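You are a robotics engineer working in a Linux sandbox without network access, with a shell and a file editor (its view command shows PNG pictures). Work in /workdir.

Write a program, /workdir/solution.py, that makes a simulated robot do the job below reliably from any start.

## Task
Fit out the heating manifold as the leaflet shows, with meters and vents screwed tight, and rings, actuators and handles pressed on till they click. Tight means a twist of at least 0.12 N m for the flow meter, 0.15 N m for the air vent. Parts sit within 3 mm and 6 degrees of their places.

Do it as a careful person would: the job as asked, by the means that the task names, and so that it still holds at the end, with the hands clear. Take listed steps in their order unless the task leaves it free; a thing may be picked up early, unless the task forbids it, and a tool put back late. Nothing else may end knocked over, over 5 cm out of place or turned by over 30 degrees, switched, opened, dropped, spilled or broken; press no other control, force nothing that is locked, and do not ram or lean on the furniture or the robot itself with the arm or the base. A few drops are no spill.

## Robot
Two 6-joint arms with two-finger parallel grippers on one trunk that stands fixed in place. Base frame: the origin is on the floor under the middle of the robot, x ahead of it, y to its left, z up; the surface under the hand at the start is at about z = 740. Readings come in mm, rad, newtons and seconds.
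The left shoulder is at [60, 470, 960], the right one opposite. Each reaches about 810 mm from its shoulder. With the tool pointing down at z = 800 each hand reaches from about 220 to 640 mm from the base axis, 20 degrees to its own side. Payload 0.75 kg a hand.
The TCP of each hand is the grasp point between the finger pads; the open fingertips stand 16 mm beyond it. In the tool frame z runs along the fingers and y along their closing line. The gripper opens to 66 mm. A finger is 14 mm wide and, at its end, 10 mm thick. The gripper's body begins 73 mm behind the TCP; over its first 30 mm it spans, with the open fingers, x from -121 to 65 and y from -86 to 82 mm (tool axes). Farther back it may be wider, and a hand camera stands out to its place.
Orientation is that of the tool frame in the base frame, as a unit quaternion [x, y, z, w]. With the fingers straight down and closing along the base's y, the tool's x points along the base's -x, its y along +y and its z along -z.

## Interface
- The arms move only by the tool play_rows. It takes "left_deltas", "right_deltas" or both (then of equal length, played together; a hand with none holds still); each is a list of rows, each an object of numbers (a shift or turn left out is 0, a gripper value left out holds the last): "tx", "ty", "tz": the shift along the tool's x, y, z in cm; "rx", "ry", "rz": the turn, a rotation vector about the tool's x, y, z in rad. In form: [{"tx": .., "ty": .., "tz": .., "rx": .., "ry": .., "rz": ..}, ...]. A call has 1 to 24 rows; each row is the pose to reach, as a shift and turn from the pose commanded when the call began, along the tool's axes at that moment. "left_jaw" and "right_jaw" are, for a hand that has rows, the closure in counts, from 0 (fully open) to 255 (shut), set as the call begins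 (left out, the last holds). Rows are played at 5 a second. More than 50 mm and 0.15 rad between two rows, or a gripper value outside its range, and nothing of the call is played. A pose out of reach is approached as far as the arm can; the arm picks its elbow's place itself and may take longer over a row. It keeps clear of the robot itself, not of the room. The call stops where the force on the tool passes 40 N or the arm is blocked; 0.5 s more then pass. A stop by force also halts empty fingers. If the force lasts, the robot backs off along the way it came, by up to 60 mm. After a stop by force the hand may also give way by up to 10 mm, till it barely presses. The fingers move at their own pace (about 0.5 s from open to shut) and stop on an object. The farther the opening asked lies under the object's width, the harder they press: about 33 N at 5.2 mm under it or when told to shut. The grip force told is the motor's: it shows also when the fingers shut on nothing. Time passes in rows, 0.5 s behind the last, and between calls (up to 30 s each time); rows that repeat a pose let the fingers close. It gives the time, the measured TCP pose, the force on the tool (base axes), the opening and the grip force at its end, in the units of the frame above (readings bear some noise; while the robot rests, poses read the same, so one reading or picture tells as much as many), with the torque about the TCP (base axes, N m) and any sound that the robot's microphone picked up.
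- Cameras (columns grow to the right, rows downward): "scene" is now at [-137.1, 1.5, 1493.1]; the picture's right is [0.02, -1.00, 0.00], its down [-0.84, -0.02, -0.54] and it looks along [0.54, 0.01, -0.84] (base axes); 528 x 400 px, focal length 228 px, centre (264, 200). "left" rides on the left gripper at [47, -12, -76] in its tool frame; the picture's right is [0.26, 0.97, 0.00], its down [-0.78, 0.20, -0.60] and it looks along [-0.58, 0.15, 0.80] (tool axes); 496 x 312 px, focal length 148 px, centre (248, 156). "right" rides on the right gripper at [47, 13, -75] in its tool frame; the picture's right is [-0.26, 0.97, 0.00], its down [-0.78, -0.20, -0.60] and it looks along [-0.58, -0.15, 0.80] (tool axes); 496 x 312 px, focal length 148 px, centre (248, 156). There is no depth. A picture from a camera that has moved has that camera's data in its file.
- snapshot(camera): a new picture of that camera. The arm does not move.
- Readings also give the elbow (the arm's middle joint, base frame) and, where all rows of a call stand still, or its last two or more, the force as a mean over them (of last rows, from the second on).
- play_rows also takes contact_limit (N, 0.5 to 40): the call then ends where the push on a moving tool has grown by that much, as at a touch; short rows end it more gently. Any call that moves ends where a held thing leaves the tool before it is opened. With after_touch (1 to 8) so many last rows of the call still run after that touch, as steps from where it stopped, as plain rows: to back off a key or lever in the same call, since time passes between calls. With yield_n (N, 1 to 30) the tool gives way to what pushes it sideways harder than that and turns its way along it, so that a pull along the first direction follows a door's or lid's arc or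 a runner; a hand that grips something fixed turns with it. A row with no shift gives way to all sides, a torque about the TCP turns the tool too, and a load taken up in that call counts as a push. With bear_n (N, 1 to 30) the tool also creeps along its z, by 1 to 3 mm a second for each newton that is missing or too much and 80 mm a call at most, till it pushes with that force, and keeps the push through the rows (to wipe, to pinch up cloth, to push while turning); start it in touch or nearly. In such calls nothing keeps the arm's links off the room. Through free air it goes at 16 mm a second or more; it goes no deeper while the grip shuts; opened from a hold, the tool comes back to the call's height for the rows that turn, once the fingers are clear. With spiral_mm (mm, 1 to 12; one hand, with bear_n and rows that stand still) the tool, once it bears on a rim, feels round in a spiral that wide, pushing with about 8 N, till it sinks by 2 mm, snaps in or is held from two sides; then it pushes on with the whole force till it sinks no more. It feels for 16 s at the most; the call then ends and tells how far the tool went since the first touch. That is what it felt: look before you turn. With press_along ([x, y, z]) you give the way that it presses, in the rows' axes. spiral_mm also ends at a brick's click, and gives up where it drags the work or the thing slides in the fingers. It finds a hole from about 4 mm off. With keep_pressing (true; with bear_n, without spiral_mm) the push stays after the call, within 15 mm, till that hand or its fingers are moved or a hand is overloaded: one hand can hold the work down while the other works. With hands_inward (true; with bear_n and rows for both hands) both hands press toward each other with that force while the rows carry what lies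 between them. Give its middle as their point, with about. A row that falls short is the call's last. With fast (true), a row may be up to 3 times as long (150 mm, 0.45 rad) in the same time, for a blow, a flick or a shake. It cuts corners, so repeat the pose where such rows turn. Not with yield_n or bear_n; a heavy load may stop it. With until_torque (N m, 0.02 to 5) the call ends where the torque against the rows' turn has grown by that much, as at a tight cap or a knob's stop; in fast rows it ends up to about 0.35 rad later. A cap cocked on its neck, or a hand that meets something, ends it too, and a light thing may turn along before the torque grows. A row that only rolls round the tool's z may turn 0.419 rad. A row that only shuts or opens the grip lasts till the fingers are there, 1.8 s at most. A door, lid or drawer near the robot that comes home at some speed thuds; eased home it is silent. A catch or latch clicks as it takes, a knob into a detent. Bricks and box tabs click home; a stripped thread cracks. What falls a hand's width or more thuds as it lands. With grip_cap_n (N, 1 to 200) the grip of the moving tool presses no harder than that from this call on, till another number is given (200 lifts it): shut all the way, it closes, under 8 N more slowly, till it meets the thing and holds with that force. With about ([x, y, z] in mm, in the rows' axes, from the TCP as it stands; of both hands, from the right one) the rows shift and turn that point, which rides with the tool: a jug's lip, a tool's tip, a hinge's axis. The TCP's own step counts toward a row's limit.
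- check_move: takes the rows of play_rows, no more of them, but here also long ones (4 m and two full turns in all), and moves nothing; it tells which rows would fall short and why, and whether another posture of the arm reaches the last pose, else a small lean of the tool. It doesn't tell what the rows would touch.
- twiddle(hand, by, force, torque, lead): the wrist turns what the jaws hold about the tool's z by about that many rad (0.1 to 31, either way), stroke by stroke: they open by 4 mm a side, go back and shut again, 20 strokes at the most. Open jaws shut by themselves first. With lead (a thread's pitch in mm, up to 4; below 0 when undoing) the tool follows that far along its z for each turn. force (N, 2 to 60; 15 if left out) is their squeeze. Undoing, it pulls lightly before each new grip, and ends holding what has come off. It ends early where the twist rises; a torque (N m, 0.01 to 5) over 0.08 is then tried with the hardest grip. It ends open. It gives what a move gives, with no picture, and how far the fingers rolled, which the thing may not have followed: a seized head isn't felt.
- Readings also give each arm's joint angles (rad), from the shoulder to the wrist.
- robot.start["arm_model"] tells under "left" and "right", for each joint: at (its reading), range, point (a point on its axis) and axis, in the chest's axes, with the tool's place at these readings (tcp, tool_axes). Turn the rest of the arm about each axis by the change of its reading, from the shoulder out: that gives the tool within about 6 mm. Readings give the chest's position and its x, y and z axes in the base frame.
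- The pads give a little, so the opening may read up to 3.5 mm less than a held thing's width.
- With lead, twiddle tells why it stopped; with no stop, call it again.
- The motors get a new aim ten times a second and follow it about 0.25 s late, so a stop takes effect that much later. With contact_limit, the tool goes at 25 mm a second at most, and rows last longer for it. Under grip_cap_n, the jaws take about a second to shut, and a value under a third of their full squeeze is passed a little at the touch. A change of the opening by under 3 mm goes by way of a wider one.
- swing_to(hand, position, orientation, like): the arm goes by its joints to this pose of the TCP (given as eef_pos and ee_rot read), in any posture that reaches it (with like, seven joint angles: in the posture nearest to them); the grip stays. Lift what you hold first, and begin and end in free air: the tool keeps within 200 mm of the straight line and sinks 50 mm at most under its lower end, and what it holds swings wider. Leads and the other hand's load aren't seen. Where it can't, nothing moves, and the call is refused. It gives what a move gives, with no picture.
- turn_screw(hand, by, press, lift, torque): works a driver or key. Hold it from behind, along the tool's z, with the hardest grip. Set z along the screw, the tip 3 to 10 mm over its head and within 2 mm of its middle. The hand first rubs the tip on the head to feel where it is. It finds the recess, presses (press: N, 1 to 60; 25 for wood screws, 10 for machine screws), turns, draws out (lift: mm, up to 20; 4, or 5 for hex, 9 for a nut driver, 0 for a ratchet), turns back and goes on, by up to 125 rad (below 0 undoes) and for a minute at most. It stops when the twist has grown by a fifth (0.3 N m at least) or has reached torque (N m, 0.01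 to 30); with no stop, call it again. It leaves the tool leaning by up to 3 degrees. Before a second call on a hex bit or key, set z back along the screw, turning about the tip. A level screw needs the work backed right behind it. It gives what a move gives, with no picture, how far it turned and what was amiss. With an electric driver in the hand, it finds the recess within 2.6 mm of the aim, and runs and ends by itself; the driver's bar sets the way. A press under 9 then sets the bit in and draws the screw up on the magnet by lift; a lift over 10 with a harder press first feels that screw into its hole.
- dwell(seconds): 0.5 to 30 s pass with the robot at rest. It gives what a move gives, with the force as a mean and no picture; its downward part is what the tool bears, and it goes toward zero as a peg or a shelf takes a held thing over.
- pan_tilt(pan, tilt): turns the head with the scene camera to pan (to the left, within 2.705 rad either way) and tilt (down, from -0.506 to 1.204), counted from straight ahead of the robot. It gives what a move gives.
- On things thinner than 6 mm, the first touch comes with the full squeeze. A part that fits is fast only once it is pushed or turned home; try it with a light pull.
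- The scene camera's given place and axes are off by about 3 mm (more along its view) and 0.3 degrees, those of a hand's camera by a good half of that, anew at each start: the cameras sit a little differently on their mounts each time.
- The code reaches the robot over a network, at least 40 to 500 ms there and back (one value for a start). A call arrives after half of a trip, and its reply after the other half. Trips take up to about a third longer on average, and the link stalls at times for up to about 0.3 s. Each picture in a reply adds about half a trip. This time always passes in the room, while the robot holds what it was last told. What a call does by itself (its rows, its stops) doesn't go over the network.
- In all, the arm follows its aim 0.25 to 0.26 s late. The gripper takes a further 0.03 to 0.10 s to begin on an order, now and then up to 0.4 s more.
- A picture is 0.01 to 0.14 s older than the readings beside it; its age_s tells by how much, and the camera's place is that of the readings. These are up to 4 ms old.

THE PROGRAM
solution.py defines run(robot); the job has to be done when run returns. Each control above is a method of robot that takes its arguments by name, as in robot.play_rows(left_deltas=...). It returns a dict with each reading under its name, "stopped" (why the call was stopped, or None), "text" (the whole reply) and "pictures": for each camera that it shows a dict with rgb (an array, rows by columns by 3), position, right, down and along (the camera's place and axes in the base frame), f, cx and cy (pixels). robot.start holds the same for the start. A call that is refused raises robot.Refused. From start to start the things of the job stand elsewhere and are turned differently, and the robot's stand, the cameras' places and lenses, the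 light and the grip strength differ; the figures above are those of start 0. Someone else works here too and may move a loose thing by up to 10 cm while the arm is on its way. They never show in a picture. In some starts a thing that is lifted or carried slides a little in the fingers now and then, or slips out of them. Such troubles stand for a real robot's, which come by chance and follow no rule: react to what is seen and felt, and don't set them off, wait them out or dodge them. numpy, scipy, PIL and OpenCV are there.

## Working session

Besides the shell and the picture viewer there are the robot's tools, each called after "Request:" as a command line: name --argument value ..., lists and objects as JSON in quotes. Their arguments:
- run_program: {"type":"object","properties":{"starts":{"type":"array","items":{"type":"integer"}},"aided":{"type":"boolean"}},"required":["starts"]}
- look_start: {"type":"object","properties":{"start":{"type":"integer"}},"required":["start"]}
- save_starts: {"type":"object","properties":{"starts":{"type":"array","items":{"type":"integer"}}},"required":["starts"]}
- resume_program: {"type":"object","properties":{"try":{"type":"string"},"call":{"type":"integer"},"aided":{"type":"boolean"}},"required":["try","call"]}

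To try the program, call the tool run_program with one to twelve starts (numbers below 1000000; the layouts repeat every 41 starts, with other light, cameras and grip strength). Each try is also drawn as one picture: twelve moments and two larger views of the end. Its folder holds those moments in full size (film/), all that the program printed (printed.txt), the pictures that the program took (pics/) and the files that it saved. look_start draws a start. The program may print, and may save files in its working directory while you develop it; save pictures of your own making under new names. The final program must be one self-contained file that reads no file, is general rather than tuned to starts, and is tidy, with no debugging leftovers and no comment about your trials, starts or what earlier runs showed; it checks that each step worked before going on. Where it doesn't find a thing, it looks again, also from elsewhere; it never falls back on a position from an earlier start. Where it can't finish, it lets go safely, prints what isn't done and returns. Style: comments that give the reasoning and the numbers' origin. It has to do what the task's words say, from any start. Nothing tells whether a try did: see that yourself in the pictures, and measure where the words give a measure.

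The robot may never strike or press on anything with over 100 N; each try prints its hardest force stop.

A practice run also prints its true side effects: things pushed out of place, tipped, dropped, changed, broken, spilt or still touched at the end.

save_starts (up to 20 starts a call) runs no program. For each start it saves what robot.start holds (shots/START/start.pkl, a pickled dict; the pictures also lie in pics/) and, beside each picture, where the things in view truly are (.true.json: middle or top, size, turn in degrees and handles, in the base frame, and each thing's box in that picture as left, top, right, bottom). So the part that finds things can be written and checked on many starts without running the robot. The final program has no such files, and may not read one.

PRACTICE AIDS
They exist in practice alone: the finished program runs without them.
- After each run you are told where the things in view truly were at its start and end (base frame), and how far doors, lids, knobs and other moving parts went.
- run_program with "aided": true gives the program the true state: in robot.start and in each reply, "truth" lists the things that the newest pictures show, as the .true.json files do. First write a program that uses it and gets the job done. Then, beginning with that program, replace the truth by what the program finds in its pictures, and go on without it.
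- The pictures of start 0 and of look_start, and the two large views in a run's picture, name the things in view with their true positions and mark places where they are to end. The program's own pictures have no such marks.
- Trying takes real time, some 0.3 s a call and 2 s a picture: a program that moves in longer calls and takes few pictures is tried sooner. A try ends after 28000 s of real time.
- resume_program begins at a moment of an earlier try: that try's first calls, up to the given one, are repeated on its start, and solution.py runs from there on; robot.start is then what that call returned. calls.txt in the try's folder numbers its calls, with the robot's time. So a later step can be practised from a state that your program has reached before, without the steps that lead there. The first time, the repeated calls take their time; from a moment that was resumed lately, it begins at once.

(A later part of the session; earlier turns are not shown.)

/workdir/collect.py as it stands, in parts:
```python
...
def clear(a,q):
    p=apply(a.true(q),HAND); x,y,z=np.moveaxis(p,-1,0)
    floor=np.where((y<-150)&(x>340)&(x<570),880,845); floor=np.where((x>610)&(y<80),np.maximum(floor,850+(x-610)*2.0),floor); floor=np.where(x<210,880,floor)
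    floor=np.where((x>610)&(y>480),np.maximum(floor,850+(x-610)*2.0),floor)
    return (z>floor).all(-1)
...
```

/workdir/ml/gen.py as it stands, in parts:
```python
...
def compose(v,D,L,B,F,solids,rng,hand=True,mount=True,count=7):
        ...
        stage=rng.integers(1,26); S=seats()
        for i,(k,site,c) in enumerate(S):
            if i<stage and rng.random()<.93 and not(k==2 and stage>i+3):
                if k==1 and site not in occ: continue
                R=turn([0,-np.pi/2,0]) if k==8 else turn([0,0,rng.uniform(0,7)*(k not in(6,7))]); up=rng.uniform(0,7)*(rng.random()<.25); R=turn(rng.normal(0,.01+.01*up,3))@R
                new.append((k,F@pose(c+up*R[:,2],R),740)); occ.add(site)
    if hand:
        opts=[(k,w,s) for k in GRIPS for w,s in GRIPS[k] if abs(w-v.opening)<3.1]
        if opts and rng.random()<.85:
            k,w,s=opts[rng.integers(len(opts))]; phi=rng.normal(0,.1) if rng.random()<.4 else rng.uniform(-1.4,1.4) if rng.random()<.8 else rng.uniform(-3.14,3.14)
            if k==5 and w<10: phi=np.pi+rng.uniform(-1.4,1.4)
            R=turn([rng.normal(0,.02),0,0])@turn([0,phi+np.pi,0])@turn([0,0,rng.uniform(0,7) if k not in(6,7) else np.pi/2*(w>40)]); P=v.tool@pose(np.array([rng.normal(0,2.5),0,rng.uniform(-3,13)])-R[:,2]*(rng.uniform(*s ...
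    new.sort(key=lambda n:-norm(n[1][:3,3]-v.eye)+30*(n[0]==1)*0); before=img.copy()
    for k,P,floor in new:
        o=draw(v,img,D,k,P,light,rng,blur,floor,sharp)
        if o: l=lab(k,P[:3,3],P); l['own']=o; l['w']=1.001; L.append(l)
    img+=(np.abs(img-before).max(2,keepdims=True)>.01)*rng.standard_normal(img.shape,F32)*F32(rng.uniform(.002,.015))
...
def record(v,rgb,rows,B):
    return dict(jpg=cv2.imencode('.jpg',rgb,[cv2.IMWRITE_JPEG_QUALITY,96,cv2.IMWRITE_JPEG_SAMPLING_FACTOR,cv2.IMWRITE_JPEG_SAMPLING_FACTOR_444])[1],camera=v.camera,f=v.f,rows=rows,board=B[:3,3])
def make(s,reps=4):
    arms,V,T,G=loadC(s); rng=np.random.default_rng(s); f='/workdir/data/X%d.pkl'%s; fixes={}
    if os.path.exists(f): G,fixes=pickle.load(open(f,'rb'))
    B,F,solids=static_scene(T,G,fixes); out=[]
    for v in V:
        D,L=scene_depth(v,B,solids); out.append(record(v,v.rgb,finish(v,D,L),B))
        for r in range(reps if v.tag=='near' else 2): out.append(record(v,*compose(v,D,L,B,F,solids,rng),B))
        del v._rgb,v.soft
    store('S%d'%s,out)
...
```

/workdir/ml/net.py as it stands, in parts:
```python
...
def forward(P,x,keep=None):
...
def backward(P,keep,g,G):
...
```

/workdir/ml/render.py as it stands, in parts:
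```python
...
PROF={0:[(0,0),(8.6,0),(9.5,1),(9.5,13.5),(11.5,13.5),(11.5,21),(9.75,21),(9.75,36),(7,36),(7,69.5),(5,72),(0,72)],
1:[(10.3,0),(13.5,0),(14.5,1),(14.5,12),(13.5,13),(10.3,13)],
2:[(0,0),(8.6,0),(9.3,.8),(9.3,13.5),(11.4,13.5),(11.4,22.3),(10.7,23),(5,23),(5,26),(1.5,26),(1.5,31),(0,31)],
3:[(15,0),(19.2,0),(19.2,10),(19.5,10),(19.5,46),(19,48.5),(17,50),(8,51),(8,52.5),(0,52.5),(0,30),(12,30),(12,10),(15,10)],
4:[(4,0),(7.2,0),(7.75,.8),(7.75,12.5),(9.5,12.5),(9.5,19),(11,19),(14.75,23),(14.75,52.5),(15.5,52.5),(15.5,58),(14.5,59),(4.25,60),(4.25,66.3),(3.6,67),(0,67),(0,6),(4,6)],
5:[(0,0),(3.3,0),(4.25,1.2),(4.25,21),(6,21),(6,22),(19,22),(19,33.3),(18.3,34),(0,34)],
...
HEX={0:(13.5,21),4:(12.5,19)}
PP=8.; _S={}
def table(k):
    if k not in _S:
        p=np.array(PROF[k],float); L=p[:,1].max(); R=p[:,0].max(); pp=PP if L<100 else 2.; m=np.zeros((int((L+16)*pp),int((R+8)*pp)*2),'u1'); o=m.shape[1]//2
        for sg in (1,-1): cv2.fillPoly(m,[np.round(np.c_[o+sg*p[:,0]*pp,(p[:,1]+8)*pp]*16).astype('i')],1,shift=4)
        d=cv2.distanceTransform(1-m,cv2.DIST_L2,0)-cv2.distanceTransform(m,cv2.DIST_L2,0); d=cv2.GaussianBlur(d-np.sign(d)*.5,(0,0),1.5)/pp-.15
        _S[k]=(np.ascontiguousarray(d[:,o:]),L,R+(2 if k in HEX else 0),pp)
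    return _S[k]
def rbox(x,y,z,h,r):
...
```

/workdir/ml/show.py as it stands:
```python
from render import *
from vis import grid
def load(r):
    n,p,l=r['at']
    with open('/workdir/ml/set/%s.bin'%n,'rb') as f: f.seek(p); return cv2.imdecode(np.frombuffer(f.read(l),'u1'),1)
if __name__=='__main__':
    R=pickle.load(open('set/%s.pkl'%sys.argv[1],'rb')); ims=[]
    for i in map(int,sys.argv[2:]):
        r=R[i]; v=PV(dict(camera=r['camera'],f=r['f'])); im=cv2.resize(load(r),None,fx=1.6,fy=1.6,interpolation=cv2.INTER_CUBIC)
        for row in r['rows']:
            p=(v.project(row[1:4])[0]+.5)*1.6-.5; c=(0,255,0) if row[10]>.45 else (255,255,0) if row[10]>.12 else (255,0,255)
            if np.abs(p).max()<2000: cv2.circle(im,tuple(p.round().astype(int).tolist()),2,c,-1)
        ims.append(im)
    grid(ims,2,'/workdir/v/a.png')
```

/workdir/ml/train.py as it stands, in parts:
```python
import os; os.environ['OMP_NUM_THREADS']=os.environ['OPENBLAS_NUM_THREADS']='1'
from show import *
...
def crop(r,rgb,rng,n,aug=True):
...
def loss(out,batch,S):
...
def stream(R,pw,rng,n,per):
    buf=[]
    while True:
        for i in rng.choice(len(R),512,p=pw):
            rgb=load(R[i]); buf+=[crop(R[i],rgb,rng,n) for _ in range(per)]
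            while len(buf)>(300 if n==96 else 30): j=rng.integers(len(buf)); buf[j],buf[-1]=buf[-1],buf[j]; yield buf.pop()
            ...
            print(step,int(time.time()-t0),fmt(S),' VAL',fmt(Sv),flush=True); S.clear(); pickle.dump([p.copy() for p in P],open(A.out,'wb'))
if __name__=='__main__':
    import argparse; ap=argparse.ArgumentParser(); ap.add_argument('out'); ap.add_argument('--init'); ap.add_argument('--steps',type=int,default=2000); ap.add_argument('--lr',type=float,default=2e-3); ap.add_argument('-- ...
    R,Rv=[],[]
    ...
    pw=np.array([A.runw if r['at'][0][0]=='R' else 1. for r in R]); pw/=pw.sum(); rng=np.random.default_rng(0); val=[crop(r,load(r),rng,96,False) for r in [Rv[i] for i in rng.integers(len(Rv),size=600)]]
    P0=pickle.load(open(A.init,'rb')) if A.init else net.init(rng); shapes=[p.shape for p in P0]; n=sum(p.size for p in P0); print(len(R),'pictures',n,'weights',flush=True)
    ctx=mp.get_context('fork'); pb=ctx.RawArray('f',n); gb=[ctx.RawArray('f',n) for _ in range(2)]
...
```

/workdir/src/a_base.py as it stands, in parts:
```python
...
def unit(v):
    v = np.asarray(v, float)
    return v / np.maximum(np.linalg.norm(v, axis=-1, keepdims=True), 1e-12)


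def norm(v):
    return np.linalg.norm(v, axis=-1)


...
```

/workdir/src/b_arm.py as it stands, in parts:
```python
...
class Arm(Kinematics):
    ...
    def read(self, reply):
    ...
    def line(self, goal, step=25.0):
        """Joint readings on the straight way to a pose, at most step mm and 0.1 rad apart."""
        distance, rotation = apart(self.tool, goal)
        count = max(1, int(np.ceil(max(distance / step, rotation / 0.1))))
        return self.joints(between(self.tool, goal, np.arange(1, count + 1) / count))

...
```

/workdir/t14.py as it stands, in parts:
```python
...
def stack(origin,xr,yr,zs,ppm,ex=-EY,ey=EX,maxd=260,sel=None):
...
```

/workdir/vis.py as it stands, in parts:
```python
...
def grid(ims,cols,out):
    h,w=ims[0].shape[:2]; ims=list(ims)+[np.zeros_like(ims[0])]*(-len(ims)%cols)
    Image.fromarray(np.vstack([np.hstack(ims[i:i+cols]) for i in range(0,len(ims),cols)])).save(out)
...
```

```bash
cd /workdir/ml; cat > diag.py <<'E'
from train import *
P=pickle.load(open(sys.argv[1],'rb')); Rv=pickle.load(open('set/S116.pkl','rb')); rng=np.random.default_rng(0); val=[crop(r,load(r),rng,96,False) for r in [Rv[i] for i in rng.integers(len(Rv),size=64)]]
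keep=[]; out=net.forward(P,np.stack([c[0] for c in val]),keep)
for k in keep:
    if isinstance(k[1],np.ndarray): print('x rms %.2f  a rms %.2f  active %.3f dead %d/%d'%(k[0].std(),k[1].std(),(k[1]>0).mean(),((k[1]>0).mean(0)<.002).sum(),k[1].shape[1]))
print([round(float(p.std()),3) for p in P])
ims=[]
for c,o in zip(val[:24],out):
    im=cv2.resize(np.clip((c[0]+1.8)/4*255,0,255).astype('u1'),None,fx=2.5,fy=2.5,interpolation=cv2.INTER_CUBIC)
    for iy,ix,k,t,w,real in c[3]:
        p=(np.array([ix[0],iy[0]])*8+3.5+t[0,1:3]*8+.5)*2.5; cv2.circle(im,tuple(p.astype(int).tolist()),3,(0,255,0),1)
        if t[0,5]==t[0,5]: cv2.line(im,tuple(p.astype(int).tolist()),tuple((p+t[0,5:7]*50).astype(int).tolist()),(0,255,0))
        q=(np.array([ix,iy]).T*8+3.5+o[iy,ix,k,1:3]*8+.5)*2.5
        for a in q: cv2.circle(im,tuple(a.astype(int).tolist()),1,(255,0,255),-1)
    ims.append(im)
grid(ims,6,'/workdir/v/a.png')
E
python diag.py w1.pkl; tail -2 t1.log
```

```text
x rms 0.20  a rms 0.32  active 0.415 dead 0/48
x rms 0.23  a rms 0.23  active 0.258 dead 0/48
x rms 0.33  a rms 0.34  active 0.148 dead 0/64
x rms 0.42  a rms 0.38  active 0.139 dead 0/64
x rms 0.52  a rms 0.50  active 0.134 dead 0/64
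x rms 0.65  a rms 0.60  active 0.112 dead 0/64
x rms 0.79  a rms 1.02  active 0.181 dead 0/64
x rms 1.02  a rms 2.94  active 0.549 dead 0/64
x rms 2.44  a rms 1.28  active 0.517 dead 0/128
[0.096, 0.124, 0.278, 0.086, 0.13, 0.243, 0.091, 0.082, 0.114, 0.216, 0.078, 0.117, 0.222, 0.081, 0.118, 0.304, 0.083, 0.119, 0.307, 0.085, 0.118, 0.321, 0.079, 0.115, 0.357, 0.071, 0.098, 0.263, 0.038, 1.223]
6000 666 heat 1.595 R off 2.63 sc 7.91 ax 17.25 | S off 2.90 sc 8.88 ax 31.04 | M off 3.55 sc 11.27 ax 0.00 |  VAL heat 1.132 R off 2.47 sc 7.33 ax 14.94 | S off 2.61 sc 7.83 ax 29.91 | M off 3.01 sc 10.86 ax 0.00 |
6500 724 heat 1.481 R off 2.60 sc 7.85 ax 16.71 | S off 2.80 sc 8.74 ax 30.82 | M off 3.53 sc 11.63 ax 0.00 |  VAL heat 1.094 R off 2.44 sc 7.13 ax 14.29 | S off 2.50 sc 7.66 ax 28.80 | M off 3.05 sc 10.94 ax 0.00 |
```

View /workdir/v/a.png

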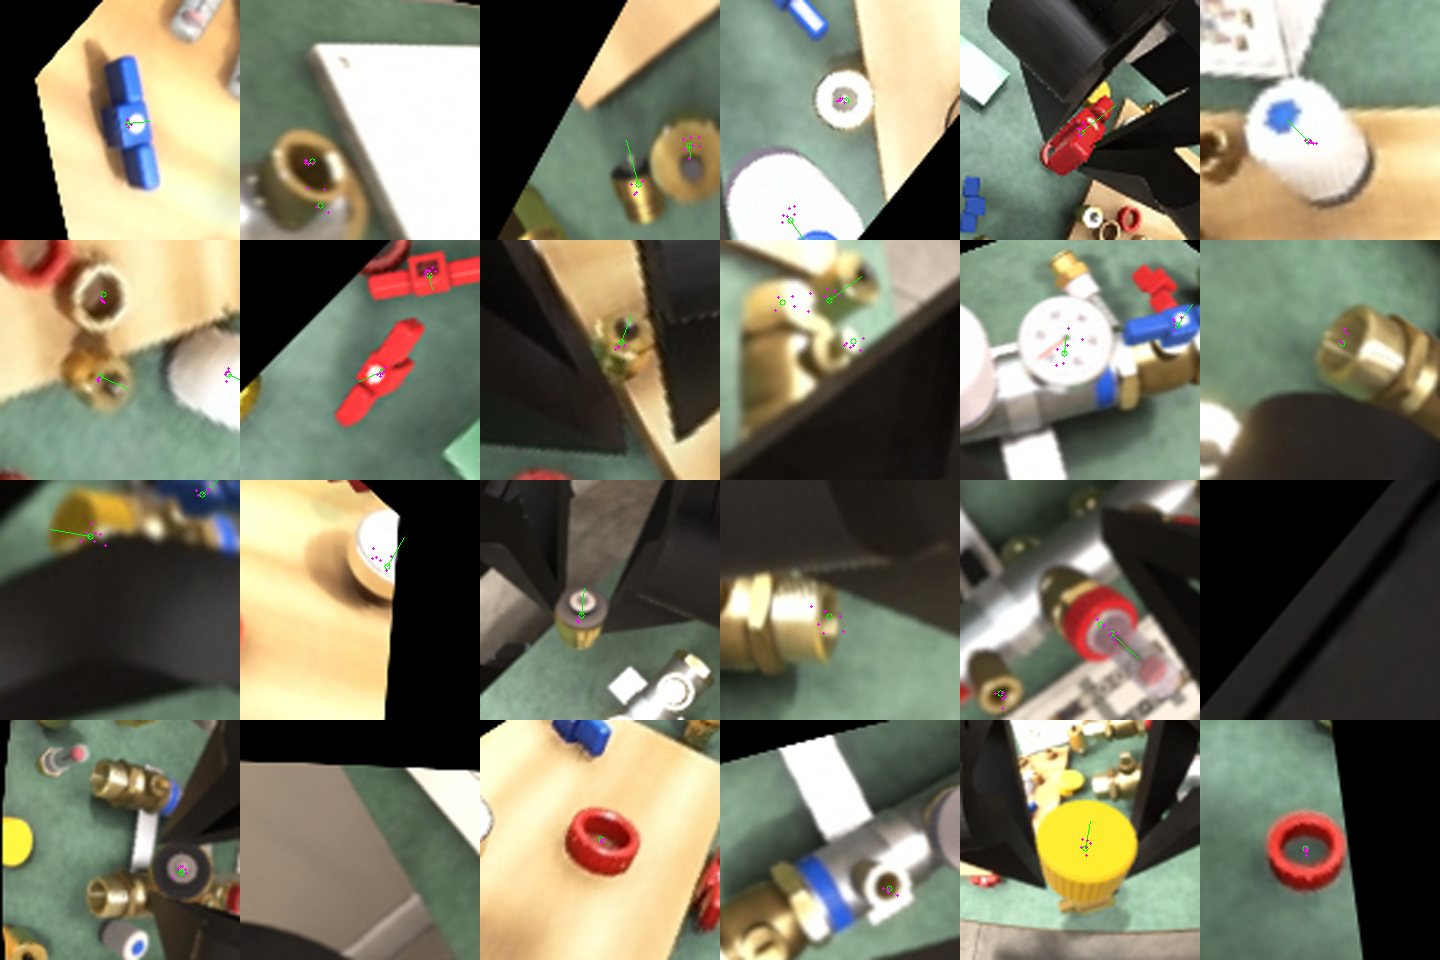

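```bash
cd /workdir/ml; while pgrep -f train.py >/dev/null; do sleep 3; done; tail -8 t1.log | cut -c1-240; cat > prof.py <<'E'
from train import *
from collections import defaultdict
import cProfile,pstats
P=pickle.load(open('w1.pkl','rb')); R=pickle.load(open('set/S116.pkl','rb')); rng=np.random.default_rng(0); s=stream(R,np.ones(len(R))/len(R),rng,96,5); next(s); G=[0*p for p in P]; S=defaultdict(float)
def f():
    for i in range(100):
        b=[next(s) for _ in range(4)]; keep=[]; out=net.forward(P,np.stack([c[0] for c in b]),keep); net.backward(P,keep,loss(out,b,S),G)
cProfile.run('f()','/tmp/p'); pstats.Stats('/tmp/p').sort_stats('cumtime').print_stats(12)
E
python prof.py | cut -c1-130 | tail -18; lscpu | grep -E "Model name|L2|L3|Thread|Core"
```

```text
Still running in the background as job /tmp/bash_jobs.1000/0cf2db4d37aa (pid 3908).
```

```bash
cat /tmp/bash_jobs.1000/0cf2db4d37aa/stdout
```

```text
10500 1117 heat 1.134 R off 2.23 sc 6.55 ax 13.15 | S off 2.46 sc 7.70 ax 26.34 | M off 3.06 sc 9.96 ax 0.00 |  VAL heat 0.857 R off 2.05 sc 7.02 ax 11.60 | S off 2.10 sc 6.73 ax 24.23 | M off 2.57 sc 10.67 ax 0.00 |
11000 1167 heat 1.125 R off 2.24 sc 6.58 ax 12.89 | S off 2.42 sc 7.64 ax 26.22 | M off 3.15 sc 9.94 ax 0.00 |  VAL heat 0.820 R off 2.00 sc 5.87 ax 11.54 | S off 2.11 sc 6.51 ax 24.48 | M off 2.54 sc 9.49 ax 0.00 |
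11500 1226 heat 1.092 R off 2.18 sc 6.35 ax 12.23 | S off 2.36 sc 7.48 ax 25.14 | M off 3.06 sc 9.63 ax 0.00 |  VAL heat 0.792 R off 1.98 sc 6.10 ax 10.81 | S off 2.11 sc 6.28 ax 24.24 | M off 2.58 sc 9.19 ax 0.00 |
12000 1286 heat 1.035 R off 2.14 sc 6.17 ax 11.96 | S off 2.31 sc 7.25 ax 24.72 | M off 3.03 sc 9.59 ax 0.00 |  VAL heat 0.766 R off 1.96 sc 5.90 ax 10.64 | S off 2.03 sc 6.29 ax 24.05 | M off 2.43 sc 9.11 ax 0.00 |
12500 1339 heat 1.043 R off 2.13 sc 6.06 ax 12.12 | S off 2.31 sc 7.38 ax 24.87 | M off 3.02 sc 9.48 ax 0.00 |  VAL heat 0.763 R off 1.93 sc 5.77 ax 10.12 | S off 2.03 sc 6.04 ax 23.11 | M off 2.43 sc 8.88 ax 0.00 |
13000 1406 heat 0.989 R off 2.10 sc 5.96 ax 11.50 | S off 2.28 sc 7.15 ax 24.90 | M off 2.89 sc 9.23 ax 0.00 |  VAL heat 0.704 R off 1.88 sc 5.80 ax 9.86 | S off 1.98 sc 6.19 ax 22.51 | M off 2.36 sc 8.68 ax 0.00 |
13500 1461 heat 0.977 R off 2.07 sc 6.03 ax 11.39 | S off 2.24 sc 6.91 ax 23.49 | M off 2.97 sc 9.26 ax 0.00 |  VAL heat 0.728 R off 1.87 sc 5.75 ax 9.73 | S off 1.95 sc 6.01 ax 22.15 | M off 2.39 sc 8.76 ax 0.00 |
14000 1509 heat 0.986 R off 2.03 sc 5.79 ax 11.06 | S off 2.21 sc 7.04 ax 23.31 | M off 2.99 sc 9.30 ax 0.00 |  VAL heat 0.699 R off 1.84 sc 5.62 ax 9.57 | S off 1.94 sc 5.95 ax 22.11 | M off 2.35 sc 8.79 ax 0.00 |
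   Ordered by: cumulative time
   List reduced from 123 to 12 due to restriction <12>

   ncalls  tottime  percall  cumtime  percall filename:lineno(function)
        1    0.000    0.000    2.602    2.602 {built-in method builtins.exec}
        1    0.000    0.000    2.602    2.602 <string>:1(<module>)
        1    0.024    0.024    2.602    2.602 /workdir/ml/prof.py:5(f)
      100    1.158    0.012    1.489    0.015 /workdir/ml/net.py:31(backward)
      100    0.477    0.005    0.601    0.006 /workdir/ml/net.py:17(forward)
      400    0.000    0.000    0.419    0.001 {built-in method builtins.next}
      400    0.006    0.000    0.419    0.001 /workdir/ml/train.py:56(stream)
     1600    0.020    0.000    0.383    0.000 /workdir/ml/net.py:14(cols)
     9100    0.363    0.000    0.363    0.000 {method 'reshape' of 'numpy.ndarray' objects}
      400    0.100    0.000    0.314    0.001 /workdir/ml/train.py:19(crop)
       80    0.001    0.000    0.098    0.001 /workdir/ml/show.py:3(load)
       80    0.078    0.001    0.078    0.001 {imdecode}


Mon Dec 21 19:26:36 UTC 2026
```

```bash
cd /workdir/ml; python - <<'E'
s=open('render.py').read()
a=s.index("        p=np.array(PROF[k],float); L=p[:,1].max()"); b=s.index("    return _S[k]")
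s=s[:a]+"""        p=np.array(PROF[k],float); L=p[:,1].max(); R=p[:,0].max(); pp=PP if L<100 else 2.; z,r=np.indices((int((L+16)*pp),int((R+8)*pp)))/pp; z=z-8; d=np.full(z.shape,99.); ins=np.zeros(z.shape,bool)
        for a,b in zip(p,np.roll(p,-1,0)):
            e=b-a
            if e[1]: ins^=((a[1]>z+1e-4)!=(b[1]>z+1e-4))&(r+1e-4<a[0]+(z-a[1])*e[0]/e[1])
            if a[0] or b[0]: t=np.clip(((r-a[0])*e[0]+(z-a[1])*e[1])/(e@e),0,1); d=np.minimum(d,np.hypot(r-a[0]-t*e[0],z-a[1]-t*e[1]))
        _S[k]=(cv2.GaussianBlur(np.where(ins,-d,d).astype(F32),(0,0),1.5)-F32(.1),L,R+(2 if k in HEX else 0),pp)
"""+s[b:]
open('render.py','w').write(s)
s=open('gen.py').read()
s=s.replace("def make(s,reps=4)","def make(s,reps=3)").replace("        del v._rgb,v.soft","        if v.tag=='near' and v.opening<56 and abs(v.opening-45)>2:\n            for r in range(4): out.append(record(v,*compose(v,D,L,B,F,solids,rng,count=2*(r%2),mount=r%2),B))\n        del v._rgb,v.soft").replace("if opts and rng.random()<.85","if opts and rng.random()<.93")
open('gen.py','w').write(s)
E
cat > net.py <<'E'
import numpy as np
from numpy.lib.stride_tricks import as_strided
F32=np.float32
# a net is a list of layers [first, bias, second]; second None: fold f x f cells and mix
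def init(spec,ncond,rng):
    P=[]; c=3
    for f,w,h,n,k in spec:
        P.append([rng.normal(0,1/np.sqrt(c*f*f),(c*f*f,w)),np.zeros((ncond,w))]); c=w
        for _ in range(n): P.append([rng.normal(0,np.sqrt(1.5/(k*w)),(k*w,h)),np.zeros((ncond,h)),rng.normal(0,.4/np.sqrt(h),(h,w))])
    P[-1][0]*=0
    return [[p.astype(F32) for p in l] for l in P]
def s2d(x,f): n,h,w,c=x.shape; return x.reshape(n,h//f,f,w//f,f*c).transpose(0,1,3,2,4).reshape(n,h//f,w//f,f*f*c)
def d2s(x,f): n,h,w,c=x.shape; return x.reshape(n,h,w,f,c//f).transpose(0,1,3,2,4).reshape(n,h*f,w*f,c//f//f)
def cols(x):
    n,h,w,c=x.shape; p=np.zeros((n,h+2,w+2,c),F32); p[:,1:-1,1:-1]=x; s=p.strides
    return as_strided(p,(n,h,w,3,3*c),(s[0],s[1],s[2],s[1],4)).reshape(n*h*w,9*c)
def forward(P,x,cond,keep=None):
    for l in P:
        n=len(x); f=int(round(np.sqrt(len(l[0])/x.shape[3])))
        if len(l)==2: x=s2d(x,f)
        m=cols(x) if len(l)==3 and f==3 else x.reshape(-1,x.shape[3]); a=(m@l[0]).reshape(*x.shape[:3],-1); a+=(cond@l[1])[:,None,None]
        if len(l)==3: np.maximum(a,0,out=a)
        if keep is not None: keep.append((x,a,f))
        x=a if len(l)==2 else x+(a.reshape(-1,a.shape[3])@l[2]).reshape(x.shape)
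    return x
def backward(P,keep,cond,g,G):
    for i in range(len(P)-1,-1,-1):
        l=P[i]; x,a,f=keep.pop(); n=len(x); w=x.shape[3]; h=a.shape[3]; xf=x.reshape(-1,w); g=g.reshape(len(xf),-1)
        if len(l)==3: af=a.reshape(-1,h); G[i][2]+=af.T@g; d=g@l[2].T; d*=af>0
        else: d=g
        G[i][1]+=cond.T@(np.ones(len(d)//n,F32)@d.reshape(n,-1,h))
        if len(l)==3 and f==3:
            c=cols(d.reshape(a.shape)); G[i][0]+=(xf.T@c).reshape(w,9,h)[:,::-1].transpose(1,0,2).reshape(9*w,h); g+=c@l[0].reshape(9,w,h)[::-1].transpose(0,2,1).reshape(9*h,w)
        else:
            G[i][0]+=xf.T@d
            if len(l)==3: g+=d@l[0].T
            elif i: g=d2s((d@l[0].T).reshape(x.shape),f)
E
cat > common.py <<'E'
import os; os.environ['OMP_NUM_THREADS']=os.environ['OPENBLAS_NUM_THREADS']='1'
from show import *
import net,glob,multiprocessing as mp
from collections import defaultdict
cv2.setNumThreads(1)
_g={}
def chart_image(rgb,cam,f,axes,dist,n):
    if n not in _g: a=np.arange(n,dtype=F32)-F32((n-1)/2); u,v=np.meshgrid(a,a); _g[n]=np.stack([u.ravel(),v.ravel(),np.ones(n*n,F32),(u*u+v*v).ravel()])
    M=((cam[:3,:3].T@axes)[:,[0,1,2,2]]*[1/dist,1/dist,1,-1/(4*dist*dist)]).astype(F32); r=M@_g[n]; z=F32(f)/np.maximum(r[2],F32(.05))
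    return cv2.remap(rgb,(r[0]*z+F32(247.5)).reshape(n,n),(r[1]*z+F32(155.5)).reshape(n,n),cv2.INTER_LINEAR)
_r=np.random.default_rng(5); LUTS=[(np.clip((np.arange(256)[:,None]/255)**np.exp(_r.normal(0,.1))*np.exp(_r.normal(0,.12)+_r.normal(0,.03,3)),0,1)*4-1.8).reshape(256,1,3).astype(F32) for _ in range(500)]
SATS=[(s*np.eye(3)+(1-s)/3).astype(F32) for s in np.exp(_r.normal(0,.13,50))]
def colour(im,rng,aug=True):
    if not aug: return im.astype(F32)*F32(4/255)-F32(1.8)
    u=rng.random(4)
    if u[0]<.1: im=cv2.GaussianBlur(im,(0,0),.5+6*u[0])
    x=cv2.LUT(im,LUTS[int(u[1]*500)]); return cv2.transform(x,SATS[int(u[3]*50)]) if u[2]<.4 else x
def ns(G):
    X=G/(np.linalg.norm(G)+1e-9); t=X.shape[0]>X.shape[1]; X=X.T if t else X
    for _ in range(5): A=X@X.T; X=3.4445*X+(-4.775*A+2.0315*A@A)@X
    return X.T if t else X
def views(buf,P0):
    a=np.frombuffer(buf,F32); o=0; out=[]
    for l in P0:
        out.append([])
        for p in l: out[-1].append(a[o:o+p.size].reshape(p.shape)); o+=p.size
    return out
def sets(val):
    R,Rv=[],[]
    for f in sorted(glob.glob('/workdir/ml/set/*.pkl')): (Rv if os.path.basename(f)[:-4] in val.split(',') else R).extend(pickle.load(open(f,'rb')))
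    return R,Rv
def args(**d):
    import argparse; ap=argparse.ArgumentParser(); ap.add_argument('out'); ap.add_argument('--init')
    for k,v in dict(dict(steps=2000,lr=2e-3,wd=.03,every=500,val='S116,S117',runw=1.,warm=150),**d).items(): ap.add_argument('--'+k,type=type(v),default=v)
    return ap.parse_args()
def fit(A,P0,make_step,report,tie=None):
    """make_step(rng) gives a function that adds one batch's gradient"""
    n=sum(p.size for l in P0 for p in l); print(n,'weights',flush=True); ctx=mp.get_context('fork'); pb=ctx.RawArray('f',n); gb=[ctx.RawArray('f',n) for _ in range(2)]; bar=ctx.Barrier(2); P=views(pb,P0); GG=[views(g,P0) for g in gb]
    for l,m in zip(P,P0):
        for p,q in zip(l,m): p[...]=q
    def worker(me):
        one=make_step(np.random.default_rng([me,int(time.time())])); S=defaultdict(float); t0=time.time(); mine=[(i,j) for i in range(len(P)) for j in range(len(P[i])) if i%2==me]
        M={k:np.zeros_like(P[k[0]][k[1]]) for k in mine}; V={k:np.zeros_like(M[k]) for k in mine}; flat=np.frombuffer(gb[me],F32)
        for step in range(1,A.steps+1):
            flat[:]=0; one(P,GG[me],S); bar.wait(); lr=A.lr*min(step/A.warm,1,(1-step/(A.steps+1))/.8+.003)
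            for i,j in mine:
                g=GG[0][i][j]+GG[1][i][j]; p=P[i][j]; m=M[i,j]; v=V[i,j]
                if not np.isfinite(g).all(): continue
                if tie: g=tie(i,j,g)
                if j!=1 and i<len(P)-1: m*=F32(.95); m+=g; p*=F32(1-lr*A.wd); p-=F32(lr*.2*np.sqrt(max(g.shape)))*ns(g+F32(.95)*m)
                else: m+=F32(.1)*(g-m); v+=F32(.005)*(g*g-v); p-=F32(lr*(1.5 if j==1 else .3))*m/(np.sqrt(v/F32(1-.995**step))+F32(1e-3))
                if tie and step%50==0: p[...]=tie(i,j,p)
            bar.wait()
            if me==0 and (step%A.every==0 or step==A.steps): print(step,int(time.time()-t0),report(P,S),flush=True); S.clear(); pickle.dump([[p.copy() for p in l] for l in P],open(A.out,'wb'))
    ctx.Process(target=worker,args=(1,),daemon=True).start(); worker(0)
E
cat > fine.py <<'E'
"""the net that corrects a guessed pose"""
from common import *
ZOOM=np.array([.76,1.6,1.5,.88,.8,1.15,1.02,1.02,1.25,1.3,1.5,1.5,1.0,1.0,1.3,.6,.7]); N=64; NK=17
SPEC=((4,32,48,2,9),(2,56,64,2,9),(2,48,96,1,9),(4,144,192,2,1),(1,14,0,0,1)); NCOND=NK*3+4
CW=np.array([1.3,1,1.3,.9,1.2,1.4,1.,1.,1.3,.5,.9,1.,1.2,.5,.07,.04,.4])
def cross(a,b): return a[:,[1,2,0]]*b[:,[2,0,1]]-a[:,[2,0,1]]*b[:,[1,2,0]]
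def dot(a,b): return (a*b).sum(1,keepdims=True)
def rot(a,r): t=np.sqrt(dot(r,r))+1e-9; k=r/t; return a*np.cos(t)+cross(k,a)*np.sin(t)+k*dot(k,a)*(1-np.cos(t))
def canon(k,eye,c,a,w,flip):
    """chart axes (n,3,3 columns), distance and condition"""
    z=unit(c-eye); rg=norm(c-eye); hd=((k==6)|(k==7))[:,None]
    a=np.where((k==1)[:,None]&(dot(a,z)>0),-a,a); y=np.where(hd,cross(z,w),-(a-z*dot(a,z))); y=unit(y+1e-6*cross(z,np.array([[.3,.5,.8]]))); y=np.where(dot(y,a)>0,-y,y); x=cross(y,z)*flip[:,None]
    w=np.where(dot(w,x)<0,-w,w); A=np.stack([x,y,z],2); la=np.einsum('ni,nij->nj',a,A); lw=np.einsum('ni,nij->nj',w,A)*hd
    cond=np.zeros((len(k),NCOND),F32); i=np.arange(len(k)); cond[i,k]=1; cond[i,NK+k]=la[:,1]; cond[i,2*NK+k]=la[:,2]; cond[:,-4]=la[:,0]; cond[:,-3]=lw[:,0]; cond[:,-2]=lw[:,2]; cond[:,-1]=100/rg-.6
    return A,rg*ZOOM[k],cond,la,lw
def weights(rows,rg):
    k=rows[:,0].astype(int); return CW[k]*(rows[:,10]>.35)*(rg<450)*np.where(rg>300,.25,1)*np.where((rg<125)&(k<9),3.5,1)*np.where(rows[:,11]>1.5,rows[:,11],1)*((k>8)|(rows[:,4]==rows[:,4])|(rows[:,7]==rows[:,7]))
def samples(r,rgb,rng,n,aug=True,level=None):
    rows=r['rows'].astype(float); eye=r['camera'][:3,3]; d=rows[:,1:4]-eye; RG=norm(d); w=weights(rows,RG)
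    if w.sum()==0: return []
    n=min(n,int(w.sum()*1.2)+2); i=rng.choice(len(w),n,p=w/w.sum()); k=rows[i,0].astype(int); c=rows[i,1:4]; a=rows[i,4:7]; l=rows[i,7:10]; rg=RG[i]; z=unit(d[i]); hd=(k==6)|(k==7)
    a=np.where((k==1)[:,None],l,a); a=np.where(((k>8)&(k<16))[:,None],EZ,a); a=np.where(((k==12)|(k==13))[:,None],r.get('bar',-EY),a); w=np.where(hd[:,None],l,EX)
    u=rng.random(n) if level is None else np.full(n,level); lv=(u>.5).astype(int)+(u>.82); land=(k>8)&(k<16)
    e=rng.normal(size=(n,3))*(np.array([1.1,2.6,4.5])[lv]/np.minimum(ZOOM[k],1.2))[:,None]; c0=eye+unit(c+e-eye)*(rg*np.exp(rng.normal(size=n)*np.array([.02,.05,.09])[lv]))[:,None]
    t=rng.normal(size=(n,3))*np.where(land,.03,np.array([.055,.17,.42])[lv])[:,None]; wild=(u>.93)&~land&(k<16); t[wild]=unit(t[wild])*rng.uniform(.5,3.14,(wild.sum(),1)); t=np.where((wild&hd)[:,None],w*rng.uniform(-3.14,3.14,(n,1))+.25*t/3,t); a0,w0=rot(a,t),rot(w,t)
    seen=np.ones(n); neg=np.flatnonzero(rng.random(n)<(.16 if level is None else 0))
    for j in neg:
        m=rng.random(); k[j]=kk=rng.integers(NK) if m<.8 else k[j]
        if m>.4: zz=unit(np.r_[(rng.uniform([0,0],[496,312])-[247.5,155.5])/r['f'],1])@r['camera'][:3,:3].T if m<.8 else unit(z[j]+rng.normal(size=3)*22/rg[j]); c0[j]=eye+zz*(np.clip((eye[2]-rng.uniform(750,860))/max(-zz[2],.3),80,450) if m<.8 and m>.45 else rng.uniform(75,110) if m<.45 else rg[j])
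        same=(rows[:,0]==kk)&(rows[:,10]>.05); zz=unit(c0[j]-eye); bad=same.any() and (norm(d[same]-(d[same]@zz)[:,None]*zz)<14/min(ZOOM[kk],1)).any()
        b=c0[j]-r['board']; seen[j]=-1 if bad or (kk>14 and not -520<b[1]<400) else 0; a0[j]=EZ if rng.random()<.5 or 8<kk<16 else unit(rng.normal(size=3)); w0[j]=unit(np.cross(a0[j],rng.normal(size=3)))
    A,dist,cond,la,lw=canon(k,eye,c0,a0,w0,rng.choice([-1,1],n)); loc=lambda v:np.einsum('ni,nij->nj',v,A); l=loc(z); ta,tw=loc(a),loc(w)
    ta=np.where((k==1)[:,None]&(dot(ta,la)<0),-ta,ta); tw=np.where(dot(tw,lw)<0,-tw,tw); T=np.zeros((n,13),F32); T[:,0]=seen; T[:,1:3]=2*dist[:,None]*l[:,:2]/np.maximum(1+l[:,2:],.01)/4; T[:,3]=np.log(rg/norm(c0-eye))*12; T[:,4:7]=(ta-la)*4; T[:,7:10]=(tw-lw)*4*hd[:,None]
    T[:,10]=k; T[:,11]=np.where(k>8,2,rows[i,11]!=float(F32(1.001))); T[:,12]=rg
    return [(colour(chart_image(rgb,r['camera'],r['f'],A[j],dist[j],N),rng,aug),cond[j],T[j]) for j in range(n) if seen[j]>=0]
# outputs: 0 seen, 1:3 shift (4 px), 3 log range (1/12), 4:7 axis (1/4), 7:10 wing (1/4), 10:14 log spreads (shift, range, axis across, axis along)
GROUPS=((slice(1,3),.06,1.),(slice(3,4),.04,.8),(slice(4,6),.03,.8),(slice(6,7),.04,.6))
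def loss(o,T,S):
    o=o.reshape(len(T),-1); g=np.zeros_like(o); seen=T[:,0]; p=1/(1+np.exp(-np.clip(o[:,0],-20,20))); g[:,0]=(p-seen)*np.where(seen>0,1,3)*3; k=T[:,10]; part=((k<9)|(k==16))*seen; e=o[:,:10]-T[:,:10]; E=[]
    S['fn']+=((p<.5)*seen).sum(); S['fp']+=((p>.5)*(1-seen)).sum(); S['pos']+=seen.sum(); S['neg']+=(1-seen).sum()+1e-9
    for j,(sl,fl,w) in enumerate(GROUPS):
        m=(seen if j<2 else part)*np.where(k>13,.4,1); d=np.sqrt((e[:,sl]**2).sum(1)+(fl*.5)**2); sg=np.exp(np.clip(o[:,10+j]-1.5,-6,2)); wt=m*w/(sg+fl)**.7; g[:,sl]=e[:,sl]*(wt/d)[:,None]; g[:,10+j]=m*np.clip(1-d/sg,-3,1)*.35; E.append(d)
        if j==2: d=np.sqrt((e[:,7:10]**2).sum(1)+.0004); g[:,7:10]=e[:,7:10]*(wt*((k==6)|(k==7))/d)[:,None]
    S.setdefault('E',[]).append(np.c_[T[:,10:13],E[0]*4/ZOOM[k.astype(int)],E[1]/12*100,E[2]/4*57,E[3]/4*57][seen>0])
    return g.reshape(len(T),1,1,-1)
def fmt(S):
    E=np.vstack(S['E']); o='fn %.3f fp %.3f'%(S['fn']/S['pos'],S['fp']/S['neg'])
    for tag,m in(('R',E[:,1]==1),('S',(E[:,1]==0)&(E[:,2]>125)),('H',(E[:,1]<2)&(E[:,2]<125)),('M',(E[:,1]==2)&(E[:,0]<14))): o+=' |%s %.2f %.1f%%'%(tag,*np.median(E[m,3:5],0))+(' %.1f %.1f'%tuple(np.median(E[m,5:],0)) if tag!='M' else '')
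    return o
def batch(b): return (np.stack([c[j] for c in b]) for j in range(3))
if __name__=='__main__':
    A=args(batch=64,every=1000); R,Rv=sets(A.val); pw=np.array([A.runw if r['at'][0][0]=='R' else 1. for r in R]); pw/=pw.sum(); rng=np.random.default_rng(0); val=[]
    for r in [Rv[i] for i in rng.integers(len(Rv),size=400)]: val+=[(np.round((c[0]+1.8)*255/4).astype('u1'),*c[1:]) for c in samples(r,load(r),rng,5,False,.6)]
    def make_step(rng):
        buf=[]; order=[]
        def one(P,G,S):
            for _ in range(A.batch//16):
                while len(buf)<500:
                    if not order: order.extend(rng.choice(len(R),2000,p=pw))
                    r=R[order.pop()]; buf.extend(samples(r,load(r),rng,12))
                b=[]
                for j in rng.integers(480,size=16): buf[j],buf[-1]=buf[-1],buf[j]; b.append(buf.pop())
                x,c,T=batch(b); keep=[]; net.backward(P,keep,c,loss(net.forward(P,x,c,keep),T,S),G)
        return one
    def report(P,S):
        Sv=defaultdict(float); Sv['neg']=1
        for j in range(0,len(val),16): x,c,T=batch(val[j:j+16]); loss(net.forward(P,colour(x,0,False),c),T,Sv)
        return fmt(S)+'  VAL '+fmt(Sv)[18:]
    print(len(R),'pictures'); fit(A,pickle.load(open(A.init,'rb')) if A.init else net.init(SPEC,NCOND,rng),make_step,report)
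E
mv train.py train_old.py; export OMP_NUM_THREADS=1 OPENBLAS_NUM_THREADS=1; (python gen.py 118 119 120 121 100 101 102 103 104 105 106 107 108 > g1.log 2>&1; ) & (python gen.py 122 123 124 125 109 110 111 112 113 114 115 116 117 > g2.log 2>&1) ; wait; cat g1.log g2.log | wc -l; (nohup python fine.py f1.pkl --steps 30000 > f1.log 2>&1 &)
```

```text
26
```

```bash
cd /workdir; cat ml/f1.log; ps aux | grep python | head; ls; ls ml src; free -m
```

```text
17840 pictures
446026 weights
agent     4626  0.0  0.0   4320  2676 ?        S    19:38   0:00 grep python
F0.pkl
G0.pkl
__pycache__
collect.py
data
dataA.py
dev.py
ex.py
gauge.py
ml
mont.py
old
pics
plans.pkl
runs
shots
solution.py
src
start0
stats.py
t10.py
t11.py
t12.py
t13.py
t14.py
t15.py
t4.py
t5.py
t6.py
t7.py
t8.py
t9.py
v
vis.py
ml:
common.py
diag.py
f1.log
fine.py
g1.log
g2.log
gen.py
masks.pkl
net.py
prof.py
render.py
set
show.py
t1.log
train_old.py
w1.pkl

src:
__pycache__
a_base.py
b_arm.py
c_calib.py
e_net.py
               total        used        free      shared  buff/cache   available
Mem:            3987         596        2345          18        1287        3390
Swap:              0           0           0
```

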